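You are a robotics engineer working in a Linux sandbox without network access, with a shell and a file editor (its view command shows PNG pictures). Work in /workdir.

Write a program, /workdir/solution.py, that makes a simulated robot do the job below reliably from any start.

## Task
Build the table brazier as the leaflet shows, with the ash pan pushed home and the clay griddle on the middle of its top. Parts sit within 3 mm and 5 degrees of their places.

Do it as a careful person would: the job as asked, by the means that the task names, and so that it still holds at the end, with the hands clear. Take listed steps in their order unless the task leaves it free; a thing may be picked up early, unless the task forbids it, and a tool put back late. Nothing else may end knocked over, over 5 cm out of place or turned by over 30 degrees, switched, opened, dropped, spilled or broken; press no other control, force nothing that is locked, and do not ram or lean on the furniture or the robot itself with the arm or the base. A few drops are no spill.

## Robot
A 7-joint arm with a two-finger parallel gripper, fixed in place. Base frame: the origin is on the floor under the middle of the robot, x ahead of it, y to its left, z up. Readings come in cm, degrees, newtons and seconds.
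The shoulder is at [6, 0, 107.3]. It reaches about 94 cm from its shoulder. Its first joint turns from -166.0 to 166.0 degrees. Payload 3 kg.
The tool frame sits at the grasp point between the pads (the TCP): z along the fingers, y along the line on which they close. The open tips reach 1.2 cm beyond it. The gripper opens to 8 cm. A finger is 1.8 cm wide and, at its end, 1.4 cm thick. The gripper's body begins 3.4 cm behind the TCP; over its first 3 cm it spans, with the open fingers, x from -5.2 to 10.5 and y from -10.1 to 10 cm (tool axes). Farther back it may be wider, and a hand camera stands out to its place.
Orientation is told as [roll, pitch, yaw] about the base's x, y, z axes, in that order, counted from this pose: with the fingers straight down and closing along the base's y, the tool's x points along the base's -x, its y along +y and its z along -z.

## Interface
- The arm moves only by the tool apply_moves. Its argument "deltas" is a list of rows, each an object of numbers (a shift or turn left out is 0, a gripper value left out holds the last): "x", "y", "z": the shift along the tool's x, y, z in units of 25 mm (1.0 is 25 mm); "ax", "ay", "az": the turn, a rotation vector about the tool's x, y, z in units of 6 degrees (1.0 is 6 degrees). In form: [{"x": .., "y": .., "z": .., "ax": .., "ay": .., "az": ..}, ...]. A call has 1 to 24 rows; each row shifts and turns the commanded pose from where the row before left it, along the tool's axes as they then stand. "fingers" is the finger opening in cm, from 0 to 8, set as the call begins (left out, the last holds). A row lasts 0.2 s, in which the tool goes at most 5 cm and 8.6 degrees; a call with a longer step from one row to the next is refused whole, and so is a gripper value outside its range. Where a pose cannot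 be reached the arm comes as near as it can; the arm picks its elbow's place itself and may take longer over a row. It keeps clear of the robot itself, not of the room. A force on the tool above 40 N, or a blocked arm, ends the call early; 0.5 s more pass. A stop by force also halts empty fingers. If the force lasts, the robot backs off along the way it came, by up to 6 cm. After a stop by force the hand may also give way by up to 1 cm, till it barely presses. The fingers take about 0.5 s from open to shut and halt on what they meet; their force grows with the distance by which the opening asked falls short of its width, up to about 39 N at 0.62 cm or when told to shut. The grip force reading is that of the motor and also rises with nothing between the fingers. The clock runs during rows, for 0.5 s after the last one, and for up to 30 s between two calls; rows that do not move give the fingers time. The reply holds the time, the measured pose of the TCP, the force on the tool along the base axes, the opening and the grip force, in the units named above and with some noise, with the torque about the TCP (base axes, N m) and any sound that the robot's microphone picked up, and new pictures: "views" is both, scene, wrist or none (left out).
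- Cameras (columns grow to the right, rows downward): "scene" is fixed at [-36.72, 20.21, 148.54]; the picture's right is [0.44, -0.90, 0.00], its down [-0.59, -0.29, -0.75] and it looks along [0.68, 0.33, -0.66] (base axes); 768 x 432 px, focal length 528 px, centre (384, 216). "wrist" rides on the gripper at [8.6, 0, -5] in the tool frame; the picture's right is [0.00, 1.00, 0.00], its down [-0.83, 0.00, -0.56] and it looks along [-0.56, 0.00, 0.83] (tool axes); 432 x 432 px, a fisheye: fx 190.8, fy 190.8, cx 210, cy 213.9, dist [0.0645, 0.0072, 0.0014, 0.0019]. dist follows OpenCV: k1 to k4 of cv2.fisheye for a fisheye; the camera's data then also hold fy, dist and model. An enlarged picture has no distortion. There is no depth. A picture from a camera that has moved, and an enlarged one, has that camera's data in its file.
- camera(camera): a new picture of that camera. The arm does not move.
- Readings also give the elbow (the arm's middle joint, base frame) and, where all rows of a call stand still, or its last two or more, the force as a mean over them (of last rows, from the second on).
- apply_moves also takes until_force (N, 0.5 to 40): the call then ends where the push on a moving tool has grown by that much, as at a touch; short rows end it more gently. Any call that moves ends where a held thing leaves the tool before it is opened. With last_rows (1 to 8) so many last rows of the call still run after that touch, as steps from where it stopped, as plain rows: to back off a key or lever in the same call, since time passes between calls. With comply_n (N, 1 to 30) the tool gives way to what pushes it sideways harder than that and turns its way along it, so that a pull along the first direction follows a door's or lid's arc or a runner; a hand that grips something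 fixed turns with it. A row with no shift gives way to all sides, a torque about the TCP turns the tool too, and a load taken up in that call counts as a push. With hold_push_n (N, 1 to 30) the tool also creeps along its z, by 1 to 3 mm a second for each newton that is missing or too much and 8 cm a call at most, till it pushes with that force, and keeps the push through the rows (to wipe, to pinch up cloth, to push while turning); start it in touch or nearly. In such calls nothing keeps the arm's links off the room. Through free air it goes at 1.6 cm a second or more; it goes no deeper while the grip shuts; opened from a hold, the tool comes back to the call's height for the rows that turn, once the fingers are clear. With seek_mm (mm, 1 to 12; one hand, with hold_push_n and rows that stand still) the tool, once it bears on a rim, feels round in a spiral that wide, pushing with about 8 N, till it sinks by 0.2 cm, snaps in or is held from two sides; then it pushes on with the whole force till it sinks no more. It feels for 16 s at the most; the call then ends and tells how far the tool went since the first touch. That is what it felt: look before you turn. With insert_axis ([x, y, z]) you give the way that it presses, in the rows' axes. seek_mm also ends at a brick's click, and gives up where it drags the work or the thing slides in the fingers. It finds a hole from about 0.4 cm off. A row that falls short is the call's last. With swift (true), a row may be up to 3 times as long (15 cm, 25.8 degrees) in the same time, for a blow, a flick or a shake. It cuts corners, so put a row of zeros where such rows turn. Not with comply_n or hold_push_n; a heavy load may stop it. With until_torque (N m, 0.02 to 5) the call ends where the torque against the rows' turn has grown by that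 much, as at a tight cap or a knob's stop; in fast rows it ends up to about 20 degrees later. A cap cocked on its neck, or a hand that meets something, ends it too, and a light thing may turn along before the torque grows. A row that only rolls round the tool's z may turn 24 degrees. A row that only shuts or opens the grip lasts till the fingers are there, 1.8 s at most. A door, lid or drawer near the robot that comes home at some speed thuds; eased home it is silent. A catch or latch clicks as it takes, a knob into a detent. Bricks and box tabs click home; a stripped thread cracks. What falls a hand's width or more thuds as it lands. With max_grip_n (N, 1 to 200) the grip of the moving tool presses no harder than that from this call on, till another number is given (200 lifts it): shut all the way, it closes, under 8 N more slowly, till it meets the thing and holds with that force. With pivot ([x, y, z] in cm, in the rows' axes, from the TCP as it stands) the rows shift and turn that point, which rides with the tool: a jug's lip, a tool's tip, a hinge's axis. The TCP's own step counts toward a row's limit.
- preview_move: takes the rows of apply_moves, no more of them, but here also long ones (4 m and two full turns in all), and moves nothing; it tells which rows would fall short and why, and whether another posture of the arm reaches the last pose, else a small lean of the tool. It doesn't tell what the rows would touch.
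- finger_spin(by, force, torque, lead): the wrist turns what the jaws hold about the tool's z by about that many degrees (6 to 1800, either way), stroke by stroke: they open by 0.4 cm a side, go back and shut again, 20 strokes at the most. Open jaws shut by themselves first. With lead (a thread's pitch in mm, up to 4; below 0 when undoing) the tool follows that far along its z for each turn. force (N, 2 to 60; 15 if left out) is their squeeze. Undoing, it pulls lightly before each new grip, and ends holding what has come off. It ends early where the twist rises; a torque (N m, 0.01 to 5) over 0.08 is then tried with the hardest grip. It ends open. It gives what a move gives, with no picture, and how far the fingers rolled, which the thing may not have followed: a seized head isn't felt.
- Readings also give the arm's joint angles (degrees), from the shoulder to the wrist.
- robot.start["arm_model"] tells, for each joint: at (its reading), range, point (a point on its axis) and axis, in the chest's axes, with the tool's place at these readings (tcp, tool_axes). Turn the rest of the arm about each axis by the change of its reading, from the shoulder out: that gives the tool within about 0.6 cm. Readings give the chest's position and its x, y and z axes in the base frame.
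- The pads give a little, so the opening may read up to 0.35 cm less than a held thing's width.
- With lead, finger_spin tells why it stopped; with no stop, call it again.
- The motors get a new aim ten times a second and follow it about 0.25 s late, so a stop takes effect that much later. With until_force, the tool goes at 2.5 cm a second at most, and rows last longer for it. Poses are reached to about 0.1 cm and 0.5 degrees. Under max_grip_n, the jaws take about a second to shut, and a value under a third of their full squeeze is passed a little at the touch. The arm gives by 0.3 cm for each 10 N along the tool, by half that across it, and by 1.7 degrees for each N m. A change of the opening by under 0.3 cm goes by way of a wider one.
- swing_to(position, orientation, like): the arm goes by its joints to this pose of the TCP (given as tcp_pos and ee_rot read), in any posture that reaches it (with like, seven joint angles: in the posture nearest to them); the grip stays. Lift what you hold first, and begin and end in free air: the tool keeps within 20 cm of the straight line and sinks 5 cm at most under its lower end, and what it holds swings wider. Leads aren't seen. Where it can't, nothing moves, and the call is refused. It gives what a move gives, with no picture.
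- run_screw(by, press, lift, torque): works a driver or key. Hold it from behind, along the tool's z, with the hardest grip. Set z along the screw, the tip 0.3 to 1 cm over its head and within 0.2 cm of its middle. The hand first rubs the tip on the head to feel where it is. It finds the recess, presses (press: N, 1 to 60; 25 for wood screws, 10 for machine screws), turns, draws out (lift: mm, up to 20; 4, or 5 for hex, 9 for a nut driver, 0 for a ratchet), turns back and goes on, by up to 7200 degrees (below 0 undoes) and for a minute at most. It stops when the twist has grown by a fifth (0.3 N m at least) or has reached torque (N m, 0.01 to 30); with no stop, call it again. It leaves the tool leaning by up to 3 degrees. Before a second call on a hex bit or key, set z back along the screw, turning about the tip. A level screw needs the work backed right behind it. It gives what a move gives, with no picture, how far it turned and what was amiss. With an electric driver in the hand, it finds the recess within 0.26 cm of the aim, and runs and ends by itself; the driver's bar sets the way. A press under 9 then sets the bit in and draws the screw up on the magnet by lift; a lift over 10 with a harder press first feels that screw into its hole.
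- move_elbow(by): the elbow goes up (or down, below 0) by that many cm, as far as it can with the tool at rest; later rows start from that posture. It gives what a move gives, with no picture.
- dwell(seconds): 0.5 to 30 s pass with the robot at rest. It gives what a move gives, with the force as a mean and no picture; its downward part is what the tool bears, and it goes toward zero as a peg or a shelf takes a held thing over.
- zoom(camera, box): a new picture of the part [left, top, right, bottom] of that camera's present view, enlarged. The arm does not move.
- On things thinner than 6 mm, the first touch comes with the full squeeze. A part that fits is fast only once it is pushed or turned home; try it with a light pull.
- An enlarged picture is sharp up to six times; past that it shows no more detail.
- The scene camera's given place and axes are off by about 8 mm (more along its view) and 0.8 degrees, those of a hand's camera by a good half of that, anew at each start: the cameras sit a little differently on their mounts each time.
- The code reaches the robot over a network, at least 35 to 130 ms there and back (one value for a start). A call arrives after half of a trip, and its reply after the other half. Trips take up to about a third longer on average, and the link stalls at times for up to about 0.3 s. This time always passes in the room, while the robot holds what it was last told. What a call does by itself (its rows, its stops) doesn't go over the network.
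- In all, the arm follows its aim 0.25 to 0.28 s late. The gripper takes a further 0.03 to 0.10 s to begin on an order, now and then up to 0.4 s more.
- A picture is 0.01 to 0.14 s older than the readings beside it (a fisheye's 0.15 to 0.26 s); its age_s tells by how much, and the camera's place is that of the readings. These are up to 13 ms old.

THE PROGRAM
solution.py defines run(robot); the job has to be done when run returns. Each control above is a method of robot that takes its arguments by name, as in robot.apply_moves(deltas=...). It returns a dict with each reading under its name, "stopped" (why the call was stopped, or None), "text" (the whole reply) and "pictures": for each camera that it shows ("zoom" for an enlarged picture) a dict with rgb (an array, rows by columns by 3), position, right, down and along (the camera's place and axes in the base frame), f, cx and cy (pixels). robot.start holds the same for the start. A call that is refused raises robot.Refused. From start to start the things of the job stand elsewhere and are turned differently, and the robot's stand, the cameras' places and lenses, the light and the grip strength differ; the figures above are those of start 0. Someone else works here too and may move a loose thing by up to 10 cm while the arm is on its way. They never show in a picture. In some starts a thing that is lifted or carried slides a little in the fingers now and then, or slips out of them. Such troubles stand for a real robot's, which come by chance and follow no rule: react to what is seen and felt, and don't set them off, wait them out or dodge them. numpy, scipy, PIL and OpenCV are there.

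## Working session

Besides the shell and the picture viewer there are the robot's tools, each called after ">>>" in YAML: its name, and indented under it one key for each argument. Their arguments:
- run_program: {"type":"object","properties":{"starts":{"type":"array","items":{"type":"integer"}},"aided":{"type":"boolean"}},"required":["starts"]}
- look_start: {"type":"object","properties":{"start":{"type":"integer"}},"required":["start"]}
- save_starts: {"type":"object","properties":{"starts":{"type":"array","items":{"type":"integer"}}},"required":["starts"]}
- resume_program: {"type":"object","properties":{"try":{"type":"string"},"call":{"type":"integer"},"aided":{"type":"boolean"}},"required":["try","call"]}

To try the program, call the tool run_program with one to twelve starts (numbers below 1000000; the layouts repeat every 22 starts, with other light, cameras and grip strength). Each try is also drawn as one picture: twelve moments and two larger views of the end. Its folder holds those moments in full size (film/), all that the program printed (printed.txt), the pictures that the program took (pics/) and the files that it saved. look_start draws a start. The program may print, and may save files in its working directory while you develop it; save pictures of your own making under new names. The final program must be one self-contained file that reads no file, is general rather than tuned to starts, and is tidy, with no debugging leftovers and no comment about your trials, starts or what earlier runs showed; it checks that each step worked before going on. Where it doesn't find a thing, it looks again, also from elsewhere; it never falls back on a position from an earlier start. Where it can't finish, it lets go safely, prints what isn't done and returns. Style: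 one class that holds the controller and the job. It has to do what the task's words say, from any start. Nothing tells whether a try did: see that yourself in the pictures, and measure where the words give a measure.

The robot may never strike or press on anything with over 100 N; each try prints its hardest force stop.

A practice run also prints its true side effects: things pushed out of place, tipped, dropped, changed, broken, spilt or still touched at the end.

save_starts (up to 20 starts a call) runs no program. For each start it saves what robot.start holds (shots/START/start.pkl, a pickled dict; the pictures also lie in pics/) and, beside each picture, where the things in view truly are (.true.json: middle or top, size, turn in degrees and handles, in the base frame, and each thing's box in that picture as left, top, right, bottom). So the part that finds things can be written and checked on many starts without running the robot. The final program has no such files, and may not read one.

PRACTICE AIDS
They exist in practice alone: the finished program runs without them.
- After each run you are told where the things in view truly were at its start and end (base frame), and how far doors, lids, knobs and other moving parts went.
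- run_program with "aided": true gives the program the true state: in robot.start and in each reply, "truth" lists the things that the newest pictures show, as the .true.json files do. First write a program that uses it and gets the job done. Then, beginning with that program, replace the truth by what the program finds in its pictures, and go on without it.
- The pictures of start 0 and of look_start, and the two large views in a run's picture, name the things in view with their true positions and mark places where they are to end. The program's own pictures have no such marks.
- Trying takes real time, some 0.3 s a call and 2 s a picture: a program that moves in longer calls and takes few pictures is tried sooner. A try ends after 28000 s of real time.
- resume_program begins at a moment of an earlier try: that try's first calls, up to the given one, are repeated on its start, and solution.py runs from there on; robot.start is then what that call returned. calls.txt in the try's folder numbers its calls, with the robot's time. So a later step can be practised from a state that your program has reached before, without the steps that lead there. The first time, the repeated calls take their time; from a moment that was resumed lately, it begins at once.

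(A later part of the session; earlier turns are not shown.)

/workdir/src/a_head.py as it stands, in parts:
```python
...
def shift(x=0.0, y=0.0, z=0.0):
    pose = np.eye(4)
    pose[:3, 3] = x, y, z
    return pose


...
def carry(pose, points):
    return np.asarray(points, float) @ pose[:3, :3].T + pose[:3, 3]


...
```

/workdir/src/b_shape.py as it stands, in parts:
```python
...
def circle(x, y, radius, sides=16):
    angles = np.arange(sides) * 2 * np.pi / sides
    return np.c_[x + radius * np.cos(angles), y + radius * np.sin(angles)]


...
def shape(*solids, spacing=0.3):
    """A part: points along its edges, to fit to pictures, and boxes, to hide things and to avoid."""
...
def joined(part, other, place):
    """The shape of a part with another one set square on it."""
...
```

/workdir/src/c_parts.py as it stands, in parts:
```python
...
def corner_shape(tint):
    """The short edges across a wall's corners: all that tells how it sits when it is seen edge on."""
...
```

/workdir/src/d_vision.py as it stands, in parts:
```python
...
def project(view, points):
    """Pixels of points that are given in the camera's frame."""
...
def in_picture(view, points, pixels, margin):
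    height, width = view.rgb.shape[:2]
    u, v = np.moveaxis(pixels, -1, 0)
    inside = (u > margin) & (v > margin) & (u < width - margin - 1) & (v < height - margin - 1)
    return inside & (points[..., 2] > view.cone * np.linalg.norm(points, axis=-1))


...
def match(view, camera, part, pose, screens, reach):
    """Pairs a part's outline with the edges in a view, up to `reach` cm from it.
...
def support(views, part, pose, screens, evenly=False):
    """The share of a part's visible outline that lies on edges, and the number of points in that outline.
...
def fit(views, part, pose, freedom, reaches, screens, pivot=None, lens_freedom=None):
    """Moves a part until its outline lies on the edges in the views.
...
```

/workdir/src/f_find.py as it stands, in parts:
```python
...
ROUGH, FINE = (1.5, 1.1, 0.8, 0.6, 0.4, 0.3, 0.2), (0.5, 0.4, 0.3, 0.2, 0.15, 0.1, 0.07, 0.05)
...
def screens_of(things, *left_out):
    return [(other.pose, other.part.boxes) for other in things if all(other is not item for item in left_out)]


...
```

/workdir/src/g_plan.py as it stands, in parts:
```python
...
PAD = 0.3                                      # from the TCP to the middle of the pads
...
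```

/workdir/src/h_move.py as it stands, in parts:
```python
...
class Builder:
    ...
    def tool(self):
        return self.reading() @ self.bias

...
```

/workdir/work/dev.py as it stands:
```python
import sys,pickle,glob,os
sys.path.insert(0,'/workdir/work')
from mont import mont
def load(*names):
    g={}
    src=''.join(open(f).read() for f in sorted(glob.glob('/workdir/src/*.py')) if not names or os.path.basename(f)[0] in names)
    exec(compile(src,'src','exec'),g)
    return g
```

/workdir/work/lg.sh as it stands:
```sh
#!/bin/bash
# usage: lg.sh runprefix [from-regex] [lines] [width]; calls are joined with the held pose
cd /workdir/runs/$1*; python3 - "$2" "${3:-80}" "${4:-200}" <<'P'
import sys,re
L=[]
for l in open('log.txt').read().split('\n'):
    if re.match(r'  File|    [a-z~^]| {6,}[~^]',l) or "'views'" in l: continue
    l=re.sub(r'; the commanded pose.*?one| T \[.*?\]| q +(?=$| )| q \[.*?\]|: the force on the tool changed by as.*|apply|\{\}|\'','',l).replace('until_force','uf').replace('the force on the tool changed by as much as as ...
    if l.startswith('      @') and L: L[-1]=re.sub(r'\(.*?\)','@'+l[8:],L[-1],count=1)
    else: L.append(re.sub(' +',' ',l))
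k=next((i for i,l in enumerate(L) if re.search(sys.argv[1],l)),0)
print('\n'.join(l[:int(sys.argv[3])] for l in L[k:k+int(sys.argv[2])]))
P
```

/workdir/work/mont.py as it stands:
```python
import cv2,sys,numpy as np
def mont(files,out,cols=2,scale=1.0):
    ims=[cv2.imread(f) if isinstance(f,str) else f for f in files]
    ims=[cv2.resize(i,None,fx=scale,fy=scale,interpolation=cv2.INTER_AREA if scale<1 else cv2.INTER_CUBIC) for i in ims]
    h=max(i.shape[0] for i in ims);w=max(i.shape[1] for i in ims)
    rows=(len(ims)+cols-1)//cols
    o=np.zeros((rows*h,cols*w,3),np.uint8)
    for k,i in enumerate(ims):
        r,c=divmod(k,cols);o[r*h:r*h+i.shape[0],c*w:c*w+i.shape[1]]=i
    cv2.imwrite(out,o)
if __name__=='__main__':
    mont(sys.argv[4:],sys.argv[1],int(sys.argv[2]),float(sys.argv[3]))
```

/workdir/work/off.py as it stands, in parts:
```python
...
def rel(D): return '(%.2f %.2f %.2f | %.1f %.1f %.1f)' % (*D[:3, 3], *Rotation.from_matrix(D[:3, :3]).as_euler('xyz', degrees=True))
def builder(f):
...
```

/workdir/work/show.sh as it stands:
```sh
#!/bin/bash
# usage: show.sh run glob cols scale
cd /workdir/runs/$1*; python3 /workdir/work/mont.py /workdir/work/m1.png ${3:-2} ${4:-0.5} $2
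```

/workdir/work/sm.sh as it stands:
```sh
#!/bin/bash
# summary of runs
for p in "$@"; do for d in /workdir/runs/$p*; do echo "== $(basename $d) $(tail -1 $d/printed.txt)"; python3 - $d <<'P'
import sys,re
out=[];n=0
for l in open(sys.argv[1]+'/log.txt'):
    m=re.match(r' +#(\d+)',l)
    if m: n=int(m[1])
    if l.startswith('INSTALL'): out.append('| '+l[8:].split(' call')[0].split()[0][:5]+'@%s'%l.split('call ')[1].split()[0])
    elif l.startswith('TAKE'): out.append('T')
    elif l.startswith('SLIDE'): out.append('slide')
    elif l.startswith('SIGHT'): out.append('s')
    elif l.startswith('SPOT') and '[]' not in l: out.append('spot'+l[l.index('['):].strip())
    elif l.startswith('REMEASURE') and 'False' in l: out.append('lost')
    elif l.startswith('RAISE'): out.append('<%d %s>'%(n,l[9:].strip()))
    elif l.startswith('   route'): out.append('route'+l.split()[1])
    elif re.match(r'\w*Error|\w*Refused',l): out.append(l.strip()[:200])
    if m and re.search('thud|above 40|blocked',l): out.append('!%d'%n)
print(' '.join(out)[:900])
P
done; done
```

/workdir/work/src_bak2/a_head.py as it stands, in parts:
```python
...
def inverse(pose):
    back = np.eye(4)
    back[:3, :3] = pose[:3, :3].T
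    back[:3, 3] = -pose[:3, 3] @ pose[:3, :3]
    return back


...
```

```bash
cd /workdir/work; ./sm.sh 035; ./lg.sh 035_start114 'INSTALL' 90 170
```

```text
== 035_start112 calls 283 t 566.2 real 629 cpu 100
| pierc@20 T s | handl@45 T s | handl@73 slide T s s | draug@115 T s | ash@139 T s T s s | grate@196 slide T s s | pot@234 T s s | gridd@260 T s s
== 035_start113 calls 341 t 690.9 real 746 cpu 134
| pierc@20 T s s | handl@52 T s | handl@77 slide slide slide T s s s | draug@149 T s | ash@172 T s s | grate@206 slide slide T s s | pot@252 T <262 glide the pot frame slipped out of the fingers> T s s | gridd@296 T s <309 travel the griddle slipped out of the fingers> T s s
== 035_start114 calls 216 t 617.3 real 708 cpu 280
| pierc@20 T s lost lost lost lost <56 locate the pierced wall is not where it was> lost lost lost lost lost <81 locate the pierced wall is not where it was> <94 advance the hand cannot get at the pierced wall> <101 advance the hand cannot get at the pierced wall> <108 advance the hand cannot get at the pierced wall> lost lost <121 advance the hand cannot get at the pierced wall> lost lost lost <134 locate the pierced wall is not where it was> lost lost <153 advance the hand cannot get at the pierced wall> lost lost lost <166 locate the pierced wall is not where it was> lost <182 advance the hand cannot get at the pierced wall> lost lost <195 advance the hand cannot get at the pierced wall> <202 advance the hand cannot get at the pierced wall> lost lost lost <215 locate the pierced wall is not where it was>
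== 035_start115 calls 304 t 587.5 real 676 cpu 103
| pierc@20 T s s s s s | handl@93 T s | handl@118 T s s | draug@146 T s s | ash@176 T s s | grate@209 slide T s s | pot@247 T s s | gridd@278 T s s
INSTALL pierced wall call 20 cpu 38
ROUND call 20
 #21 t64.9 16 (21.91 -8.96 18.21 | 0.0 9.8 -15.1) F [-0.4, -0.6, 0.0] w 8.03 0.0 
REMEASURE pierced wall True (19.42 -8.37 0.80 | -0.2 0.0 0.0) change (-0.05 0.05 0.00 | 0.1 -0.0 0.0) d002_re_pierced_wall
TAKE pierced wall (0.00 -0.00 8.45 | 0.0 -0.0 180.0) open 1.3 scoop 0 short 0.0
 #24 t74.2 24 {fingers: 1.3} (19.57 -8.43 15.34 | 0.3 -0.5 168.4) F [-1.0, -0.6, -0.4] w 1.26 0.1 
 #25 t75.3 2 {fingers: 1.3} (19.44 -8.31 15.24 | -0.1 0.0 179.9) F [-0.3, 0.2, -0.4] w 1.26 0.1
REMEASURE pierced wall True (19.45 -8.30 0.80 | 0.1 0.0 0.1) change (0.02 0.07 0.00 | 0.3 -0.0 0.1) d003_re_pierced_wall
 #28 t78.5 3 {uf: 6} (19.63 -8.29 11.67 | -0.1 -0.1 -179.8) F [-0.1, 0.1, -0.1] w 1.26 0.1
 #29 t80.5 7 {uf: 5} (19.42 -8.22 9.37 | -0.1 -0.1 -179.8) F [-0.5, 0.1, -0.3] w 1.26 0.1 
 #30 t82.1 4 {fingers: 0.0} (19.43 -8.23 9.38 | -0.0 -0.1 -179.9) F [-0.06, -0.32, 0.06] w 0.21 38.7
 #31 t84.2 7 {uf: 15} @(19.43 -8.35 3.83 | 0.0 0.0 0.2) F [0.5, 0.1, -2.0] w 0.21 38.4 
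 #32 t88.0 15 (0.04 6.69 20.55 | -0.1 -0.1 -179.8) F [0.5, 0.1, -2.2] w 0.21 38.2 
 BASE (0.05 0.09 0.00 | -0.0 -0.0 -0.0) 0.82/944
SIGHT pierced wall base (0.05 0.09 0.00 | -0.0 -0.0 -0.0) item (0.62 6.61 11.43 | 0.1 -3.0 0.4) from grip (0.26 -0.05 0.64 | 0.1 3.0 -0.2) [0.52/200, 0.53/200, 0.30/152] 
 #36 t92.3 2 {uf: 6} @(-0.11 6.57 11.35 | -0.3 0.0 -0.2) F [-0.5, -0.1, -1.6] w 0.21 38.0
 #37 t95.8 14 {uf: 3} @(-0.07 6.52 10.41 | -0.3 0.0 -0.3) F [-1.0, -0.9, -1.8] w 0.21 38.3 
 #38 t96.9 21 {uf: 6} @(-0.06 6.53 10.27 | -0.3 0.0 -0.3) F [1.4, -1.1, -1.0] w 0.21 38.0 STOP 2
 #39 t98.3 4 {comply_n: 1.5} (-0.20 6.57 19.40 | 0.4 -3.1 179.6) F [0.06, -0.05, -1.65] w 0.21 37.6
 #40 t99.4 21 {uf: 6} @(-0.06 6.53 10.27 | -0.4 0.1 -0.2) F [-0.1, -0.6, -1.8] w 0.21 38.1 STOP 2
 #41 t100.8 4 {comply_n: 1.5} (-0.20 6.62 19.38 | 0.4 -3.0 179.7) F [1.18, -0.81, -0.79] w 0.21 38.1
 #42 t102.0 21 {uf: 6} @(0.03 6.52 10.19 | -0.4 -0.1 -0.2) F [1.6, -1.2, -2.0] w 0.21 38.2 STOP 3
 #43 t103.4 4 {comply_n: 1.5} (-0.13 6.59 19.32 | 0.4 -3.0 179.8) F [0.61, -0.94, -2.56] w 0.21 38.2
 #44 t104.8 3 {fingers: 1.3} (-0.22 6.64 19.34 | 0.4 -3.0 179.7) F [-0.07, -0.24, -0.39] w 1.31 0.0
 #45 t107.7 5 {uf: 10} (-0.15 6.58 25.07 | 0.4 -3.0 179.8) F [0.0, 0.4, -0.9] w 1.31 0.0
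ROUND call 45
 #46 t112.5 19 (-0.63 6.18 20.13 | 0.5 -5.4 41.3) F [-0.1, -1.9, 13.7] w 1.3 0.0 
 BASE (-0.05 -0.09 0.01 | 0.0 0.0 0.0) 0.81/591
REMEASURE pierced wall False (0.00 6.60 1.80 | 0.0 0.0 0.0) change (-0.00 0.00 0.00 | 0.0 0.0 0.0) d005_re_pierced_wall
 #49 t116.2 9 (0.96 2.30 18.18 | -0.0 -20.0 101.3) F [0.0, -1.9, 4.6] w 1.32 0.1 
 BASE (0.02 -0.02 -0.01 | 0.0 -0.0 0.0) 0.81/1091
REMEASURE pierced wall False (0.00 6.60 1.80 | 0.0 0.0 -0.0) change (0.00 0.00 0.00 | 0.0 0.0 -0.0) d006_re_pierced_wall
 #52 t122.5 10 (-2.28 7.55 18.99 | 0.1 10.2 161.7) F [-0.4, 0.0, -1.0] w 1.3 0.1 
 BASE (0.04 -0.01 -0.00 | 0.0 -0.0 0.1) 0.39/1187
REMEASURE pierced wall False (0.00 6.60 1.80 | -0.0 0.0 -0.0) change (0.00 0.00 0.00 | -0.0 0.0 -0.0) d007_re_pierced_wall
 #55 t131.4 24 (-0.86 6.89 19.32 | -0.0 -5.0 -18.8) F [-0.3, -0.1, 0.2] w 1.3 0.1 
 BASE (-0.06 0.01 -0.00 | 0.0 0.0 -0.2) 0.11/1478
REMEASURE pierced wall False (0.00 6.60 1.80 | 0.0 0.0 -0.0) change (-0.00 0.00 0.00 | 0.0 0.0 -0.0) d008_re_pierced_wall
RAISE in locate the pierced wall is not where it was
 #58 t137.7 5 {uf: 10, fingers: 2.8} (-0.79 6.82 23.40 | -0.0 -5.0 -18.4) F [0.4, 0.3, -1.7] w 2.84 0.0
AGAIN call 58
 #59 t141.2 13 (1.38 10.54 23.31 | 0.0 20.0 71.6) F [0.8, 0.2, 0.2] w 2.84 0.2 
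 #61 t144.9 11 (-3.91 6.65 23.18 | 0.4 -5.2 1.4) F [1.4, 0.1, 0.5] w 2.84 0.0 
 #63 t150.3 19 (3.17 4.24 23.24 | 0.0 -5.3 141.6) F [0.8, 0.1, -0.5] w 2.84 0.0 
 BASE (-0.07 -0.04 -0.00 | -0.0 -0.0 -0.7) 0.13/1476
REMEASURE handle wall False (8.45 8.65 2.47 | 106.0 -0.2 -167.5) change (-0.00 -0.00 0.00 | -0.0 0.0 -0.0) d009_re_handle_wall
 #65 t162.4 10 (-3.01 -3.02 29.24 | -0.1 -9.7 72.0) F [0.1, -0.9, 0.3] w 2.84 0.1 
 #67 t167.3 17 (2.80 7.35 29.54 | -0.2 5.2 -167.5) F [-0.4, 0.1, -0.3] w 2.84 0.0 
 #69 t171.5 13 (-0.05 7.27 33.38 | 0.0 14.8 102.2) F [-0.1, 0.3, 0.6] w 2.84 0.0 
 BASE (-0.00 -0.02 -0.00 | 0.0 -0.0 -0.1) 0.11/2980
REMEASURE handle wall False (8.45 8.68 2.47 | 106.0 -0.2 -167.4) change (-0.00 -0.00 0.00 | -0.0 0.0 -0.0) d010_re_handle_wall
FOUND pierced wall 0.49 (19.07 -11.11 10.50 | -162.0 5.2 -0.3) fallen True placed False d011_again
ROUND call 70
 #71 t190.8 20 (18.07 -8.98 19.32 | 0.1 -5.1 -44.9) F [0.4, -0.5, 0.9] w 2.84 0.0 
 #74 t197.4 24 (16.94 -7.99 19.07 | 0.0 10.2 135.3) F [0.4, -0.4, 0.7] w 2.84 0.1 
REMEASURE pierced wall False (19.07 -11.11 10.50 | -162.0 5.2 -0.3) change (0.00 0.00 0.00 | -0.0 0.0 -0.0) d012_re_pierced_wall
 #77 t206.3 17 (14.74 -10.85 18.51 | 0.3 -20.0 15.4) F [-0.3, -0.6, -0.2] w 2.84 0.0 
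REMEASURE pierced wall False (19.07 -11.11 10.50 | -162.0 5.2 -0.3) change (0.00 0.00 0.00 | -0.0 0.0 -0.0) d013_re_pierced_wall
 #80 t213.2 6 (21.10 -9.03 19.08 | -0.0 10.2 15.6) F [1.0, 0.2, 0.3] w 2.84 0.0
REMEASURE pierced wall False (19.07 -11.11 10.50 | -162.0 5.2 -0.3) change (0.00 0.00 0.00 | -0.0 0.0 -0.0) d014_re_pierced_wall
RAISE in locate the pierced wall is not where it was
 #83 t220.7 5 {uf: 10, fingers: 4.34} (21.07 -9.09 23.10 | -0.0 10.1 15.5) F [-0.1, 0.5, -1.0] w 4.32 0.1
AGAIN call 83
 #84 t222.4 5 (21.67 -6.70 23.30 | -0.2 19.8 45.3) F [-1.5, 0.7, -0.8] w 4.32 0.1
 #86 t226.2 11 (15.15 -7.88 23.11 | 0.1 -5.0 -24.7) F [-0.2, -0.1, 0.5] w 4.32 0.1 
 #88 t231.5 19 (20.36 -13.32 23.30 | -0.4 -5.0 115.4) F [-1.4, -0.1, -0.6] w 4.32 0.2 
 BASE (-0.02 0.11 -0.00 | -0.0 0.0 -0.4) 0.12/1207
REMEASURE draught wall True (19.87 -11.29 0.81 | 0.0 0.0 1.4) change (0.06 -0.06 0.00 | 0.4 -0.0 0.3) d015_re_draught_wall
REMEASURE handle wall True (16.92 -13.00 3.27 | 111.2 -6.2 39.7) change (-0.06 -0.05 0.02 | -0.5 0.2 -0.1) d016_re_handle_wall
REMEASURE rack True (19.66 -5.20 0.00 | -0.0 0.0 1.4) change (-0.00 -0.01 -0.00 | -0.0 0.0 0.0) d017_re_rack
REMEASURE ash pan True (35.18 -8.35 0.00 | -0.0 0.0 1.8) change (-0.01 -0.10 -0.00 | 0.0 0.0 -0.2) d018_re_ash_pan
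FOUND pierced wall 0.54 (19.59 -11.06 10.62 | -159.0 0.2 1.6) fallen True placed False d019_again
ROUND call 89
 #90 t244.8 14 (22.02 -8.80 19.33 | -0.1 10.4 15.5) F [-0.2, -0.2, 0.3] w 4.32 0.0 
 #93 t249.9 17 (20.28 -9.96 19.35 | -0.1 -5.1 135.5) F [0.0, -0.8, 0.9] w 4.32 0.0 
REMEASURE pierced wall True (19.20 -10.98 9.98 | -158.5 -3.3 0.2) change (-0.38 0.14 0.63 | 0.5 3.8 0.1) d020_re_pierced_wall
RAISE in advance the hand cannot get at the pierced wall
 #96 t264.0 6 {uf: 10, fingers: 5.82} (20.27 -10.01 23.46 | -0.1 -5.0 135.4) F [0.2, 0.1, -0.6] w 5.79 0.0
ROUND call 96
 #97 t267.8 13 (18.84 -9.98 18.77 | 0.0 -5.2 45.7) F [-0.5, 0.4, 0.9] w 5.79 0.1 
 #100 t272.1 13 (20.21 -10.04 18.87 | -0.1 -5.0 135.9) F [0.0, 0.6, 0.1] w 5.79 0.0 
REMEASURE pierced wall True (18.76 -11.11 9.85 | -156.8 -7.8 -1.8) change (-0.45 0.16 0.06 | 1.5 5.0 0.2) d021_re_pierced_wall
RAISE in advance the hand cannot get at the pierced wall
 #103 t285.6 6 {uf: 10, fingers: 7.29} (20.24 -10.07 22.79 | -0.1 -4.9 135.8) F [-0.6, 0.5, -0.2] w 7.33 0.0
ROUND call 103
 #104 t290.7 20 (21.74 -9.87 18.66 | 0.4 10.3 -14.7) F [-0.5, -0.1, -0.8] w 7.33 0.1 
 #107 t296.4 20 (20.23 -10.00 18.86 | 0.1 -5.0 136.0) F [0.0, 0.6, 0.3] w 7.33 0.1 
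REMEASURE pierced wall True (18.92 -11.29 9.97 | -157.7 -5.3 1.4) change (0.18 0.12 -0.16 | -0.5 -3.7 -2.0) d022_re_pierced_wall
RAISE in advance the hand cannot get at the pierced wall
 #110 t310.2 5 {uf: 10, fingers: 8.0} (20.28 -9.92 22.80 | 0.1 -5.0 135.8) F [-0.4, -0.6, -0.2] w 7.98 0.1
```

View /workdir/runs/035_start114/film.png

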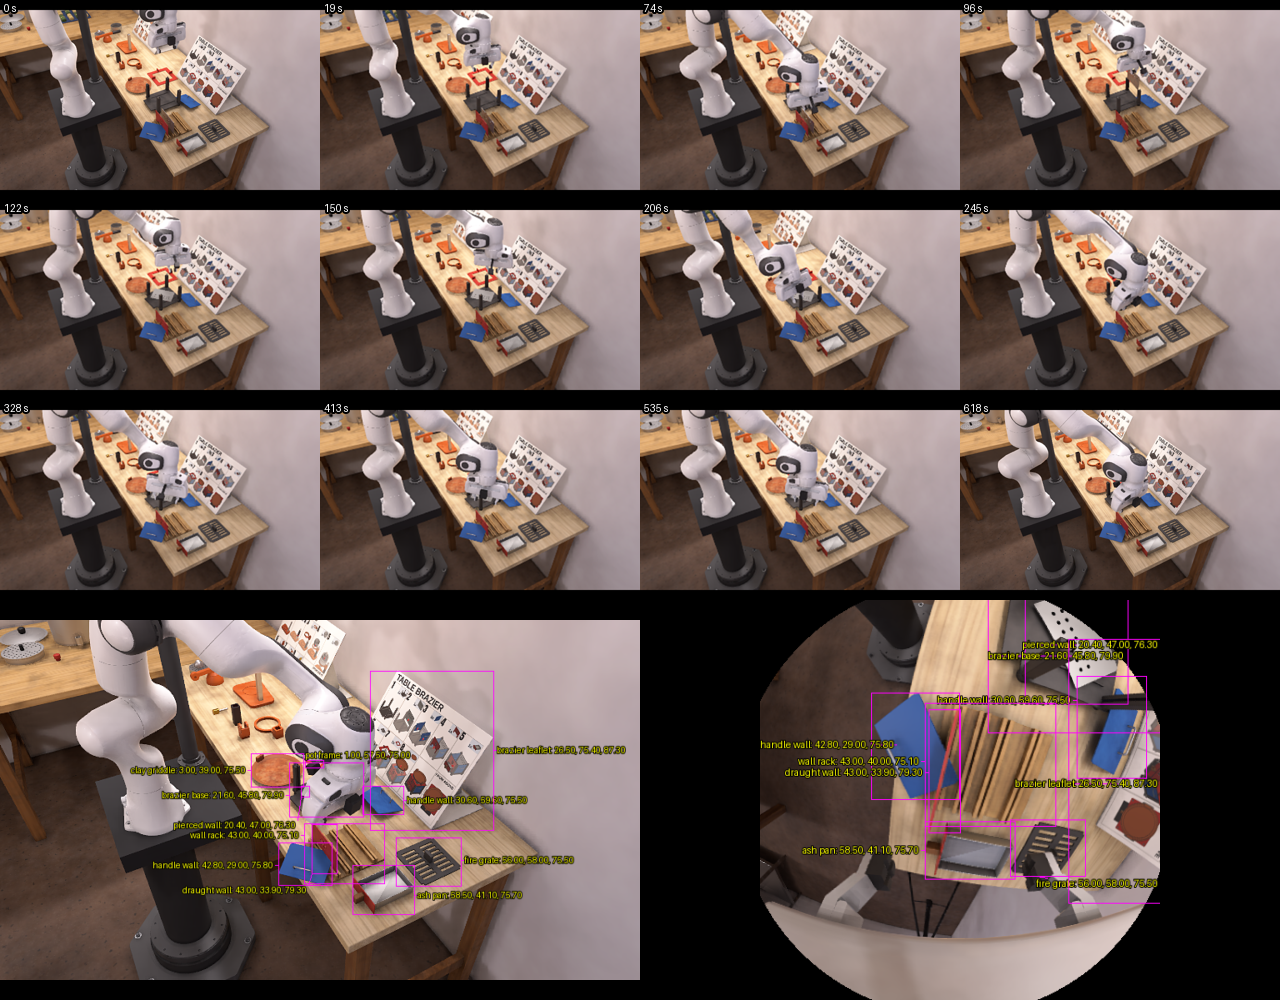

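```bash
cd /workdir/work; ls ../runs/035_start114/*.jpg | head -8; ./show.sh 035_start114 'd004*.jpg d005*.jpg' 1 0.8
```

```text
../runs/035_start114/d001_spot.jpg
../runs/035_start114/d002_re_pierced_wall.jpg
../runs/035_start114/d003_re_pierced_wall.jpg
../runs/035_start114/d004_sight_pierced_wall.jpg
../runs/035_start114/d005_re_pierced_wall.jpg
../runs/035_start114/d006_re_pierced_wall.jpg
../runs/035_start114/d007_re_pierced_wall.jpg
../runs/035_start114/d008_re_pierced_wall.jpg
```

View /workdir/work/m1.png

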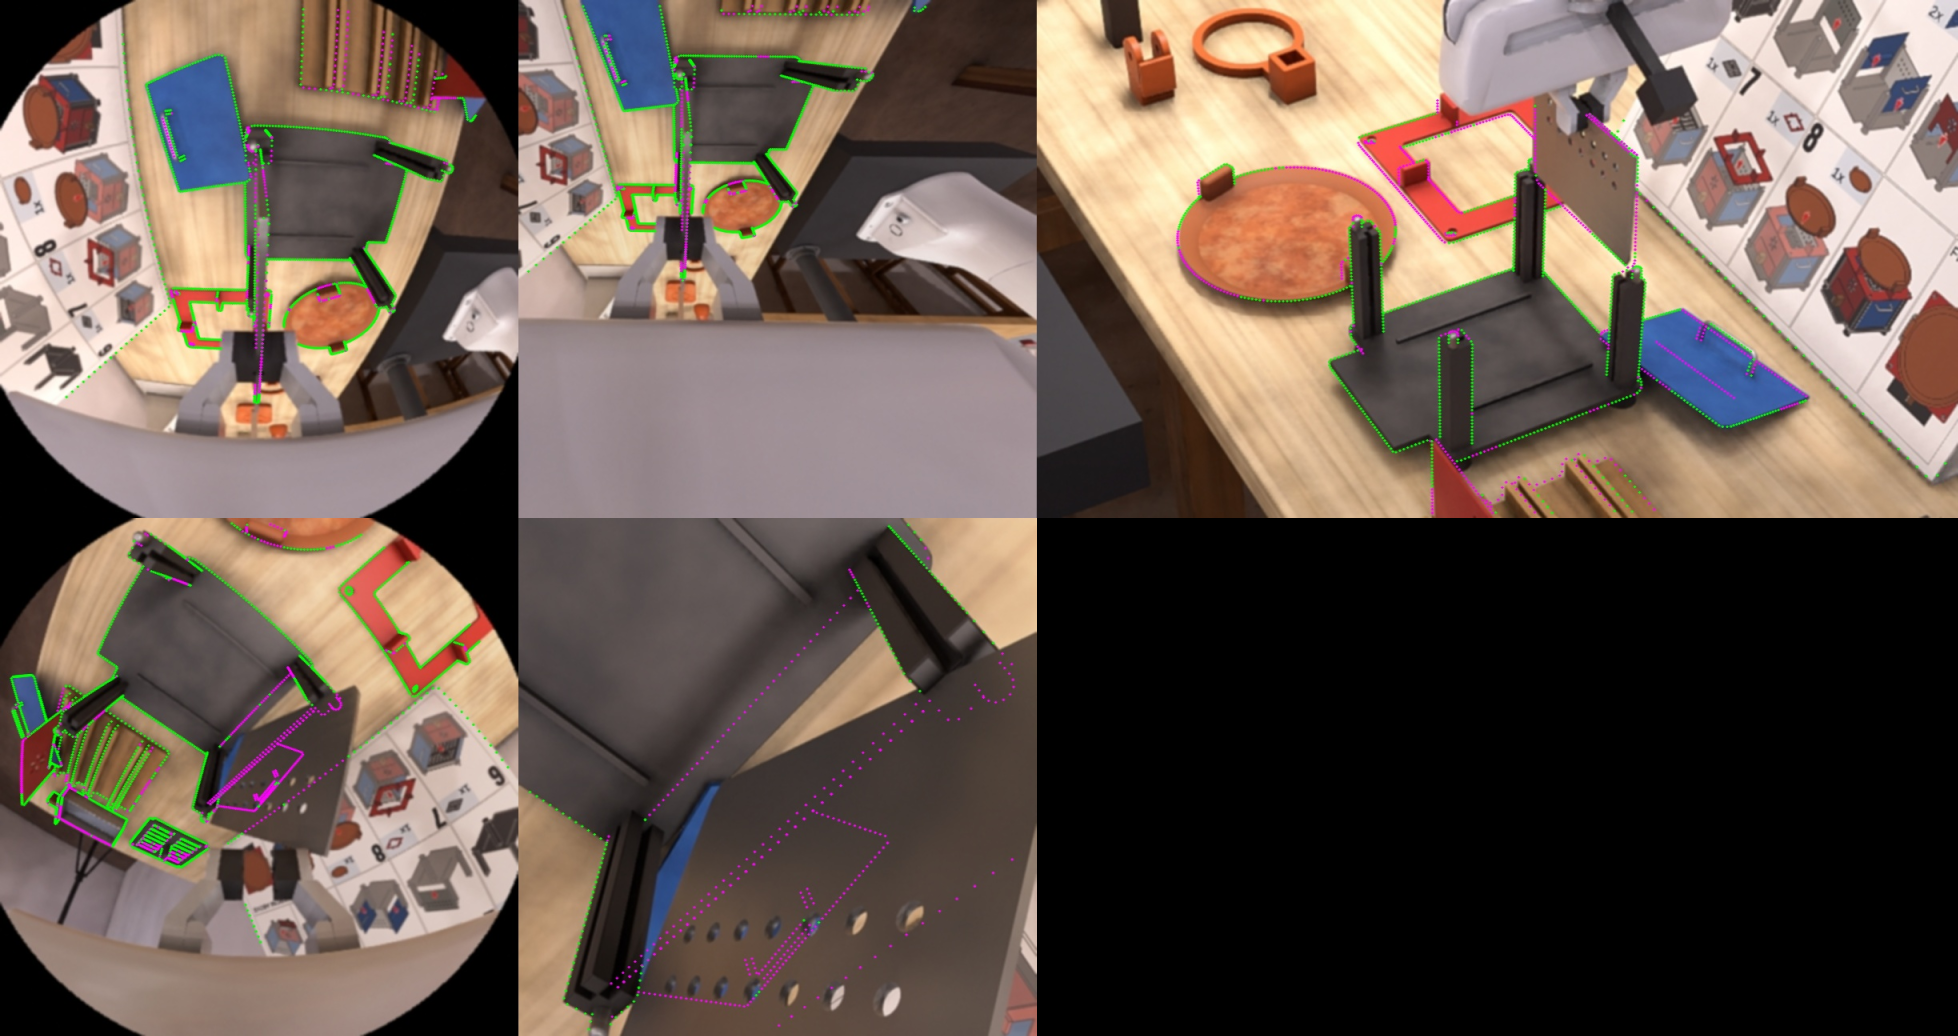

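```bash
cd /workdir/work; cat e2.py; cat > e12.py <<'E'
from off import *
for f in sys.argv[1:]:
    b,views=builder(f); it=b.held; tool=views[0].hand[0]; scr=screens_of(b.things,it)
    nom=tool@inverse(it.grip.carried); pads=tool@shift(z=PAD)
    part=joined(it.part,corner_shape(it.part.tints[0]),np.eye(4))
    for name,p in [('nom',nom),('got',it.pose)]+[('fit%d'%k,fit(views,part,nom,it.grip.play,FINE[k:],scr,pads)[0]) for k in (0,3,5)]:
        print(name,rel(inverse(tool)@p@it.grip.carried),['%.2f/%d'%support([v],part,p,scr,True) for v in views],'%.2f'%support(views,part,p,scr,True)[0])
E
python3 e12.py '../runs/035_start114/d004*.pkl' '../runs/035_start115/d004*.pkl' '../runs/035_start112/d004*.pkl' '../runs/035_start113/d004*.pkl'; grep SIGHT ../runs/035_start11[235]/log.txt | grep wall | cut -c 12-230
```

```text
from sg import *
def short(D): return '(%5.2f %5.2f %4.1f)'%(D[0,3],D[2,3],np.degrees(rotation_vector(D)[1]))
def bottom(p,q): return carry(inverse(q)@p,(0,0,0))[0]
for f in sorted(sum((glob.glob(a) for a in sys.argv[1:]),[])):
    views,things,item=get(f)
    if item.grip.width>0.5: continue
    st=pickle.load(open(f,'rb'))[1]
    for k,p in STEPS[:len(st['rest']['done'])]: things[0].part=joined(things[0].part,SHAPES[k],p)
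    tool=views[0].hand[0]; old=item.pose; nom=tool@inverse(item.grip.carried); out=[]
    for vs in (views,views[:2]):
        item.pose=nom; out.append(in_fingers(vs,item,tool@shift(z=PAD),screens_of(things,item)))
    print(f.split('/')[-2][-3:],f.split('/')[-1][1:4],item.kind[:4],len(views),*[short(inverse(tool)@p@item.grip.carried) for p in [old]+out],'dx %.2f %.2f'%(bottom(out[0],old),bottom(out[1],out[0])))
nom (-0.00 0.00 0.00 | 0.0 0.0 -0.0) ['0.35/217', '0.52/217', '0.16/158'] 0.40
got (0.27 -0.05 0.64 | 0.1 3.1 -0.2) ['0.66/224', '0.66/224', '0.40/160'] 0.65
fit0 (0.21 -0.05 0.37 | 0.0 -0.1 -0.1) ['0.52/227', '0.52/227', '0.51/157'] 0.50
fit3 (0.03 -0.06 0.18 | 0.0 -0.3 0.0) ['0.40/228', '0.42/228', '0.16/158'] 0.35
fit5 (-0.03 -0.04 0.14 | 0.0 -0.1 0.1) ['0.43/229', '0.42/229', '0.16/158'] 0.37
nom (0.00 0.00 0.00 | -0.0 0.0 -0.0) ['0.49/226', '0.48/238', '0.23/166'] 0.42
got (0.08 0.00 -0.12 | -0.1 0.5 0.1) ['0.61/250', '0.61/250', '0.31/165'] 0.59
fit0 (-0.01 0.01 0.13 | -0.0 1.3 0.1) ['0.51/235', '0.51/236', '0.28/164'] 0.48
fit3 (0.10 -0.00 -0.14 | -0.0 0.7 0.1) ['0.61/250', '0.60/250', '0.33/165'] 0.59
fit5 (0.08 -0.00 -0.11 | -0.0 0.6 0.1) ['0.61/250', '0.61/250', '0.24/165'] 0.57
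nom (0.00 0.00 0.00 | 0.0 0.0 -0.0) ['0.65/205', '0.78/205', '0.58/135'] 0.69
got (0.08 -0.03 -0.04 | -0.1 0.2 -0.1) ['0.85/223', '0.90/223', '0.66/133'] 0.86
fit0 (0.08 -0.03 -0.04 | -0.1 0.2 -0.1) ['0.85/223', '0.91/223', '0.66/133'] 0.86
fit3 (0.08 -0.03 -0.04 | -0.1 0.2 -0.1) ['0.85/223', '0.90/223', '0.66/133'] 0.86
fit5 (0.07 -0.03 -0.04 | -0.1 0.1 -0.1) ['0.85/223', '0.90/223', '0.66/133'] 0.86
nom (-0.00 -0.00 0.00 | 0.0 0.0 -0.0) ['0.42/250', '0.44/250', '0.09/154'] 0.33
got (0.18 -0.03 -0.16 | -0.0 -0.1 -0.0) ['0.70/250', '0.53/250', '0.50/155'] 0.59
fit0 (0.21 -0.03 -0.18 | -0.0 0.3 -0.0) ['0.70/250', '0.53/250', '0.45/155'] 0.58
fit3 (0.18 -0.03 -0.17 | -0.0 -0.0 -0.0) ['0.71/250', '0.53/250', '0.49/155'] 0.59
fit5 (0.16 -0.03 -0.15 | -0.0 -0.3 -0.0) ['0.70/250', '0.53/250', '0.37/155'] 0.56
_start112/log.txt:SIGHT pierced wall base (-0.03 -0.01 -0.01 | 0.0 0.0 0.1) item (0.10 6.70 12.17 | -0.0 0.4 0.2) from grip (0.08 -0.03 -0.04 | -0.1 0.2 -0.1) ['0.83/207', '0.88/207', '0.60/125']  d004_sight_pierced_wal
_start112/log.txt:SIGHT handle wall base (-0.01 -0.04 0.01 | 0.0 -0.0 -0.2) item (6.60 -0.03 12.03 | 0.0 -0.2 -89.7) from grip (0.18 -0.03 0.10 | -0.0 0.0 -0.1) ['0.78/176', '0.76/176', '0.60/121']  d008_sight_handle_wa
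_start112/log.txt:SIGHT handle wall base (0.00 0.00 0.00 | 0.0 0.0 0.0) item (20.87 12.44 2.27 | 48.6 0.5 -51.3) from grip (-0.03 -0.02 0.01 | -0.2 2.0 0.0) ['0.80/179']  d015_sight_handle_wall
_start112/log.txt:SIGHT handle wall base (-0.00 0.02 0.00 | -0.0 0.0 0.0) item (-6.53 -0.02 11.89 | 12.5 -0.7 89.9) from grip (-0.13 0.01 0.10 | 0.2 2.0 0.4) ['0.78/180', '0.86/180', '0.73/233']  d016_sight_handle_wall
_start112/log.txt:SIGHT draught wall base (-0.02 -0.06 -0.02 | 0.0 0.0 -0.3) item (-0.03 -6.60 11.97 | 0.1 0.4 0.1) from grip (0.05 -0.03 0.06 | 0.0 0.5 -0.1) ['0.86/116', '0.88/116', '0.93/75']  d020_sight_draught_wall
_start113/log.txt:SIGHT pierced wall base (0.06 0.06 -0.01 | 0.0 -0.0 -0.1) item (-0.08 6.50 12.28 | -0.3 -0.5 -179.6) from grip (0.18 -0.03 -0.16 | -0.0 -0.1 -0.0) ['0.59/226', '0.50/226', '0.58/147']  d004_sight_pierc
_start113/log.txt:SIGHT pierced wall base (0.03 0.02 -0.02 | 0.0 -0.0 -0.0) item (0.18 6.58 11.32 | 0.1 0.9 179.8) from grip (0.23 -0.03 -0.13 | -0.1 0.9 0.1) ['0.63/226', '0.58/226', '0.61/148']  d005_sight_pierced_wal
_start113/log.txt:SIGHT handle wall base (0.04 -0.06 0.01 | 0.0 0.0 -0.3) item (6.57 0.19 11.98 | -0.2 0.2 -89.6) from grip (0.01 -0.04 0.06 | 0.0 -0.2 0.1) ['0.73/194', '0.76/194', '0.54/151']  d009_sight_handle_wall
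_start113/log.txt:SIGHT handle wall base (0.00 0.00 0.00 | -0.0 0.0 0.0) item (19.78 10.86 4.42 | 64.4 1.3 -12.4) from grip (0.28 0.07 -0.14 | -1.3 1.0 -1.3) ['0.87/181']  d019_sight_handle_wall
_start113/log.txt:SIGHT handle wall base (0.10 0.04 0.01 | 0.0 -0.0 -0.1) item (-6.80 0.56 11.68 | 12.8 -1.6 89.7) from grip (0.01 -0.11 0.12 | -0.2 1.1 -0.1) ['0.85/180', '0.82/180', '0.79/220']  d020_sight_handle_wall
_start113/log.txt:SIGHT handle wall base (0.03 0.01 0.01 | -0.0 -0.0 -0.1) item (-6.64 -0.11 11.26 | 13.3 0.3 89.7) from grip (-0.01 -0.15 0.13 | -0.3 0.8 -0.1) ['0.78/180', '0.76/180', '0.85/220']  d021_sight_handle_wa
_start113/log.txt:SIGHT draught wall base (-0.06 -0.05 -0.01 | 0.0 -0.0 -0.1) item (0.07 -6.58 11.97 | -0.2 0.0 0.1) from grip (-0.00 -0.03 0.06 | -0.0 -0.1 0.0) ['0.92/132', '0.82/132', '0.92/108']  d025_sight_draught_
_start115/log.txt:SIGHT pierced wall base (0.05 -0.02 0.03 | -0.0 -0.0 -0.0) item (0.36 6.68 12.23 | 0.2 0.9 -179.9) from grip (0.08 -0.02 -0.14 | -0.0 0.5 0.1) ['0.46/226', '0.46/226', '0.28/157']  d004_sight_pierced_w
_start115/log.txt:SIGHT pierced wall base (-0.02 0.10 -0.01 | 0.0 -0.0 0.1) item (0.28 6.38 11.33 | 0.1 1.3 179.7) from grip (0.19 -0.01 -0.16 | -0.0 1.7 0.1) ['0.48/226', '0.51/226', '0.68/155']  d005_sight_pierced_wal
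_start115/log.txt:SIGHT pierced wall base (0.01 -0.02 -0.01 | 0.0 -0.0 0.0) item (-0.64 6.54 11.19 | 0.1 -2.3 -180.0) from grip (-0.07 -0.02 -0.02 | 0.1 -0.4 0.1) ['0.60/214', '0.51/214', '0.75/158']  d006_sight_pierced
_start115/log.txt:SIGHT pierced wall base (0.00 0.00 -0.01 | 0.0 -0.0 -0.0) item (-0.01 6.51 11.34 | -0.0 -0.1 180.0) from grip (-0.07 -0.02 -0.01 | 0.2 -0.4 0.2) ['0.47/214', '0.53/214', '0.82/158']  d007_sight_pierced
_start115/log.txt:SIGHT pierced wall base (0.01 0.01 -0.00 | 0.0 -0.0 -0.0) item (0.26 6.57 11.38 | -0.0 -0.1 180.0) from grip (-0.09 -0.01 0.01 | 0.2 -0.4 0.1) ['0.44/214', '0.53/214', '0.75/158']  d008_sight_pierced_w
_start115/log.txt:SIGHT handle wall base (0.04 -0.03 -0.01 | -0.0 0.0 -0.3) item (6.54 0.02 12.03 | -0.1 -0.1 -89.6) from grip (0.05 -0.01 0.02 | 0.1 0.2 0.1) ['0.79/195', '0.77/195', '0.86/184']  d012_sight_handle_wall
_start115/log.txt:SIGHT handle wall base (0.00 0.00 0.00 | 0.0 0.0 -0.0) item (22.23 11.13 3.29 | 59.7 0.0 -54.7) from grip (0.21 -0.03 0.13 | -0.1 -17.1 0.0) ['0.76/150']  d016_sight_handle_wall
_start115/log.txt:SIGHT handle wall base (0.06 0.03 -0.01 | 0.0 -0.0 0.1) item (-4.87 -0.22 11.89 | -1.5 -0.1 90.2) from grip (-0.15 -0.01 0.18 | -0.1 -2.8 -0.0) ['0.75/177', '0.81/177']  d017_sight_handle_wall
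_start115/log.txt:SIGHT draught wall base (-0.02 -0.04 -0.02 | 0.0 -0.0 -0.7) item (0.08 -6.60 12.09 | 0.1 -0.2 -179.4) from grip (-0.13 -0.01 -0.00 | 0.1 0.3 0.1) ['0.91/127', '0.74/127', '0.79/85']  d021_sight_draught
_start115/log.txt:SIGHT draught wall base (-0.06 0.03 0.01 | 0.0 -0.0 0.5) item (0.08 -6.74 11.34 | 0.1 -0.4 179.5) from grip (-0.16 -0.02 0.06 | 0.1 0.4 0.2) ['0.91/129', '0.74/129', '1.00/86']  d022_sight_draught_wall
```

```bash
cd /workdir/work; cat e8.py | head -30; cat > e13.py <<'E'
from off import *
# crops of held wall: raw | given poses
def ov(v,part,p,scr,k,box):
    im=np.clip(v.rgb[...,::-1]*1.0,0,255).astype(np.uint8); x0,y0,x1,y1=box
    im=cv2.resize(im[y0:y1,x0:x1],None,fx=k,fy=k,interpolation=cv2.INTER_CUBIC)
    if p is not None:
        m=match(v,v.camera,part,p,scr,0.1)
        if m is not None:
            hit=(m.clear>0.12)&(np.abs(m.offsets)<np.maximum(1.1,0.06*m.scale))
            for q,h in zip(m.pixels,hit): cv2.circle(im,tuple(np.round(((q-(x0,y0)+.5)*k-.5)*8).astype(int)),10,(0,255,0) if h else (255,0,255),-1,cv2.LINE_AA,3)
    return im
rows=[]
for f in sys.argv[1:]:
    b,views=builder(f); it=b.held; tool=views[0].hand[0]; scr=screens_of(b.things,it)
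    nom=tool@inverse(it.grip.carried); row=[]
    for v in views[1:]:
        pts=carry(inverse(v.camera)@nom,it.part.points); px=project(v,pts); px=px[in_picture(v,pts,px,0)]
        lo=np.maximum(px.min(0)-18,0).astype(int); hi=np.minimum(px.max(0)+18,v.rgb.shape[1::-1]).astype(int); k=480/(hi[1]-lo[1])
        for p in (None,nom,it.pose): row.append(ov(v,it.part,p,scr,k,(*lo,*hi))[:478])
    rows.append(np.hstack(row))
w=max(r.shape[1] for r in rows); cv2.imwrite('m1.png',np.vstack([np.pad(r,((0,0),(0,w-r.shape[1]),(0,0))) for r in rows]))
E
python3 e13.py '../runs/035_start114/d004*.pkl' '../runs/035_start115/d004*.pkl'
```

```text
from sg import *
import cv2
ims=[]
for f in sys.argv[1:]:
    views,things,_=get(glob.glob(f)[0]); ims.append([v for v in views if v.dist is not None][-1].rgb[20:350,50:380,::-1].astype(np.uint8))
cv2.imwrite('m1.png',np.hstack(ims))
```

View /workdir/work/m1.png

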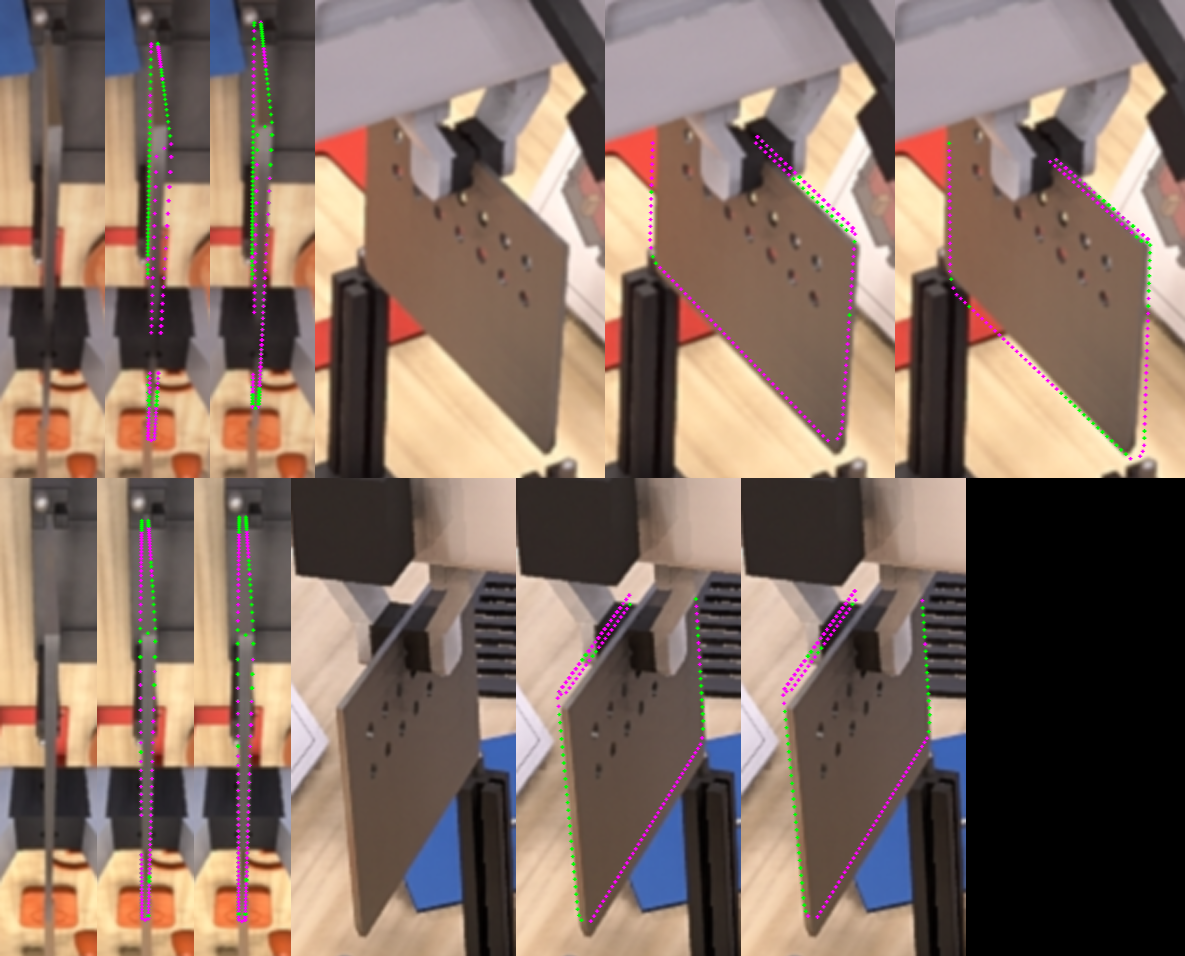

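```bash
cd /workdir/work; cat sg.py; grep -c "SIGHT.*wall.*err" ../runs/0{29,30,31,32,33}*/log.txt | grep -v ':0' | tr '\n' ' '; ls ../runs/03[45]*/d*sight*wall.pkl | wc -l; du -sh ../runs; df -h /workdir | tail -1
```

```text
import sys,glob,pickle,time,numpy as np
from dev import load
M=load('a','b','c','d','e','f','g'); globals().update({k:v for k,v in M.items() if not k.startswith('__')})
def rel(D): return '(%.2f %.2f %.2f | %.1f %.1f %.1f)' % (*D[:3, 3], *Rotation.from_matrix(D[:3, :3]).as_euler('xyz', degrees=True))
def get(f):
    V,st=pickle.load(open(f,'rb'))
    views=[Record(**dict(v,rgb=v['rgb'].astype(np.float32))) for v in V]
    things=[Record(part=SHAPES[t['kind']], **{k: (Record(**v) if isinstance(v, dict) else v) for k, v in t.items()}) for t in st['things']]
    for t in things: t.fallen=getattr(t,'fallen',False)
    held=[t for t,h in zip(things,st['held']) if h]
    return views,things,held[0] if held else None
if __name__=='__main__':
  for f in sys.argv[1:]:
    views,things,item=get(f); tool=views[0].hand[0]
    screens,tips=screens_of(things,item),tool@shift(z=PAD)
    print(f,item.kind,len(views))
    for reaches in (FINE[3:],FINE[1:],ROUGH[2:4]+FINE):
        out=[];t=time.time()
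        for angle in (0,5,-5,10,-10,20,-20):
            guess=tips@turn(Y,angle)@inverse(tips)@tool@inverse(item.grip.carried)
            pose,_=fit(views,item.part,guess,item.grip.play,reaches,screens,tips)
            D=inverse(tool)@pose@item.grip.carried
            out.append('%.1f:%.2f'%(np.degrees(rotation_vector(D)[1]),support(views,item.part,pose,screens,True)[0]))
        print('  ',reaches[0],*out,'%.1fs'%(time.time()-t))
../runs/029_start0/log.txt:5 ../runs/029_start1/log.txt:8 ../runs/029_start2/log.txt:6 ../runs/029_start3/log.txt:7 ../runs/029_start5/log.txt:7 ../runs/029_start7/log.txt:4 ../runs/032_start2/log.txt:5 ../runs/033_start13/log.txt:1 ../runs/033_start15/log.txt:4 ../runs/033_start7/log.txt:2 ../runs/033_start9/log.txt:6 104
3.8G	../runs
/dev/vda        252G  5.3G   76G   7% /
```

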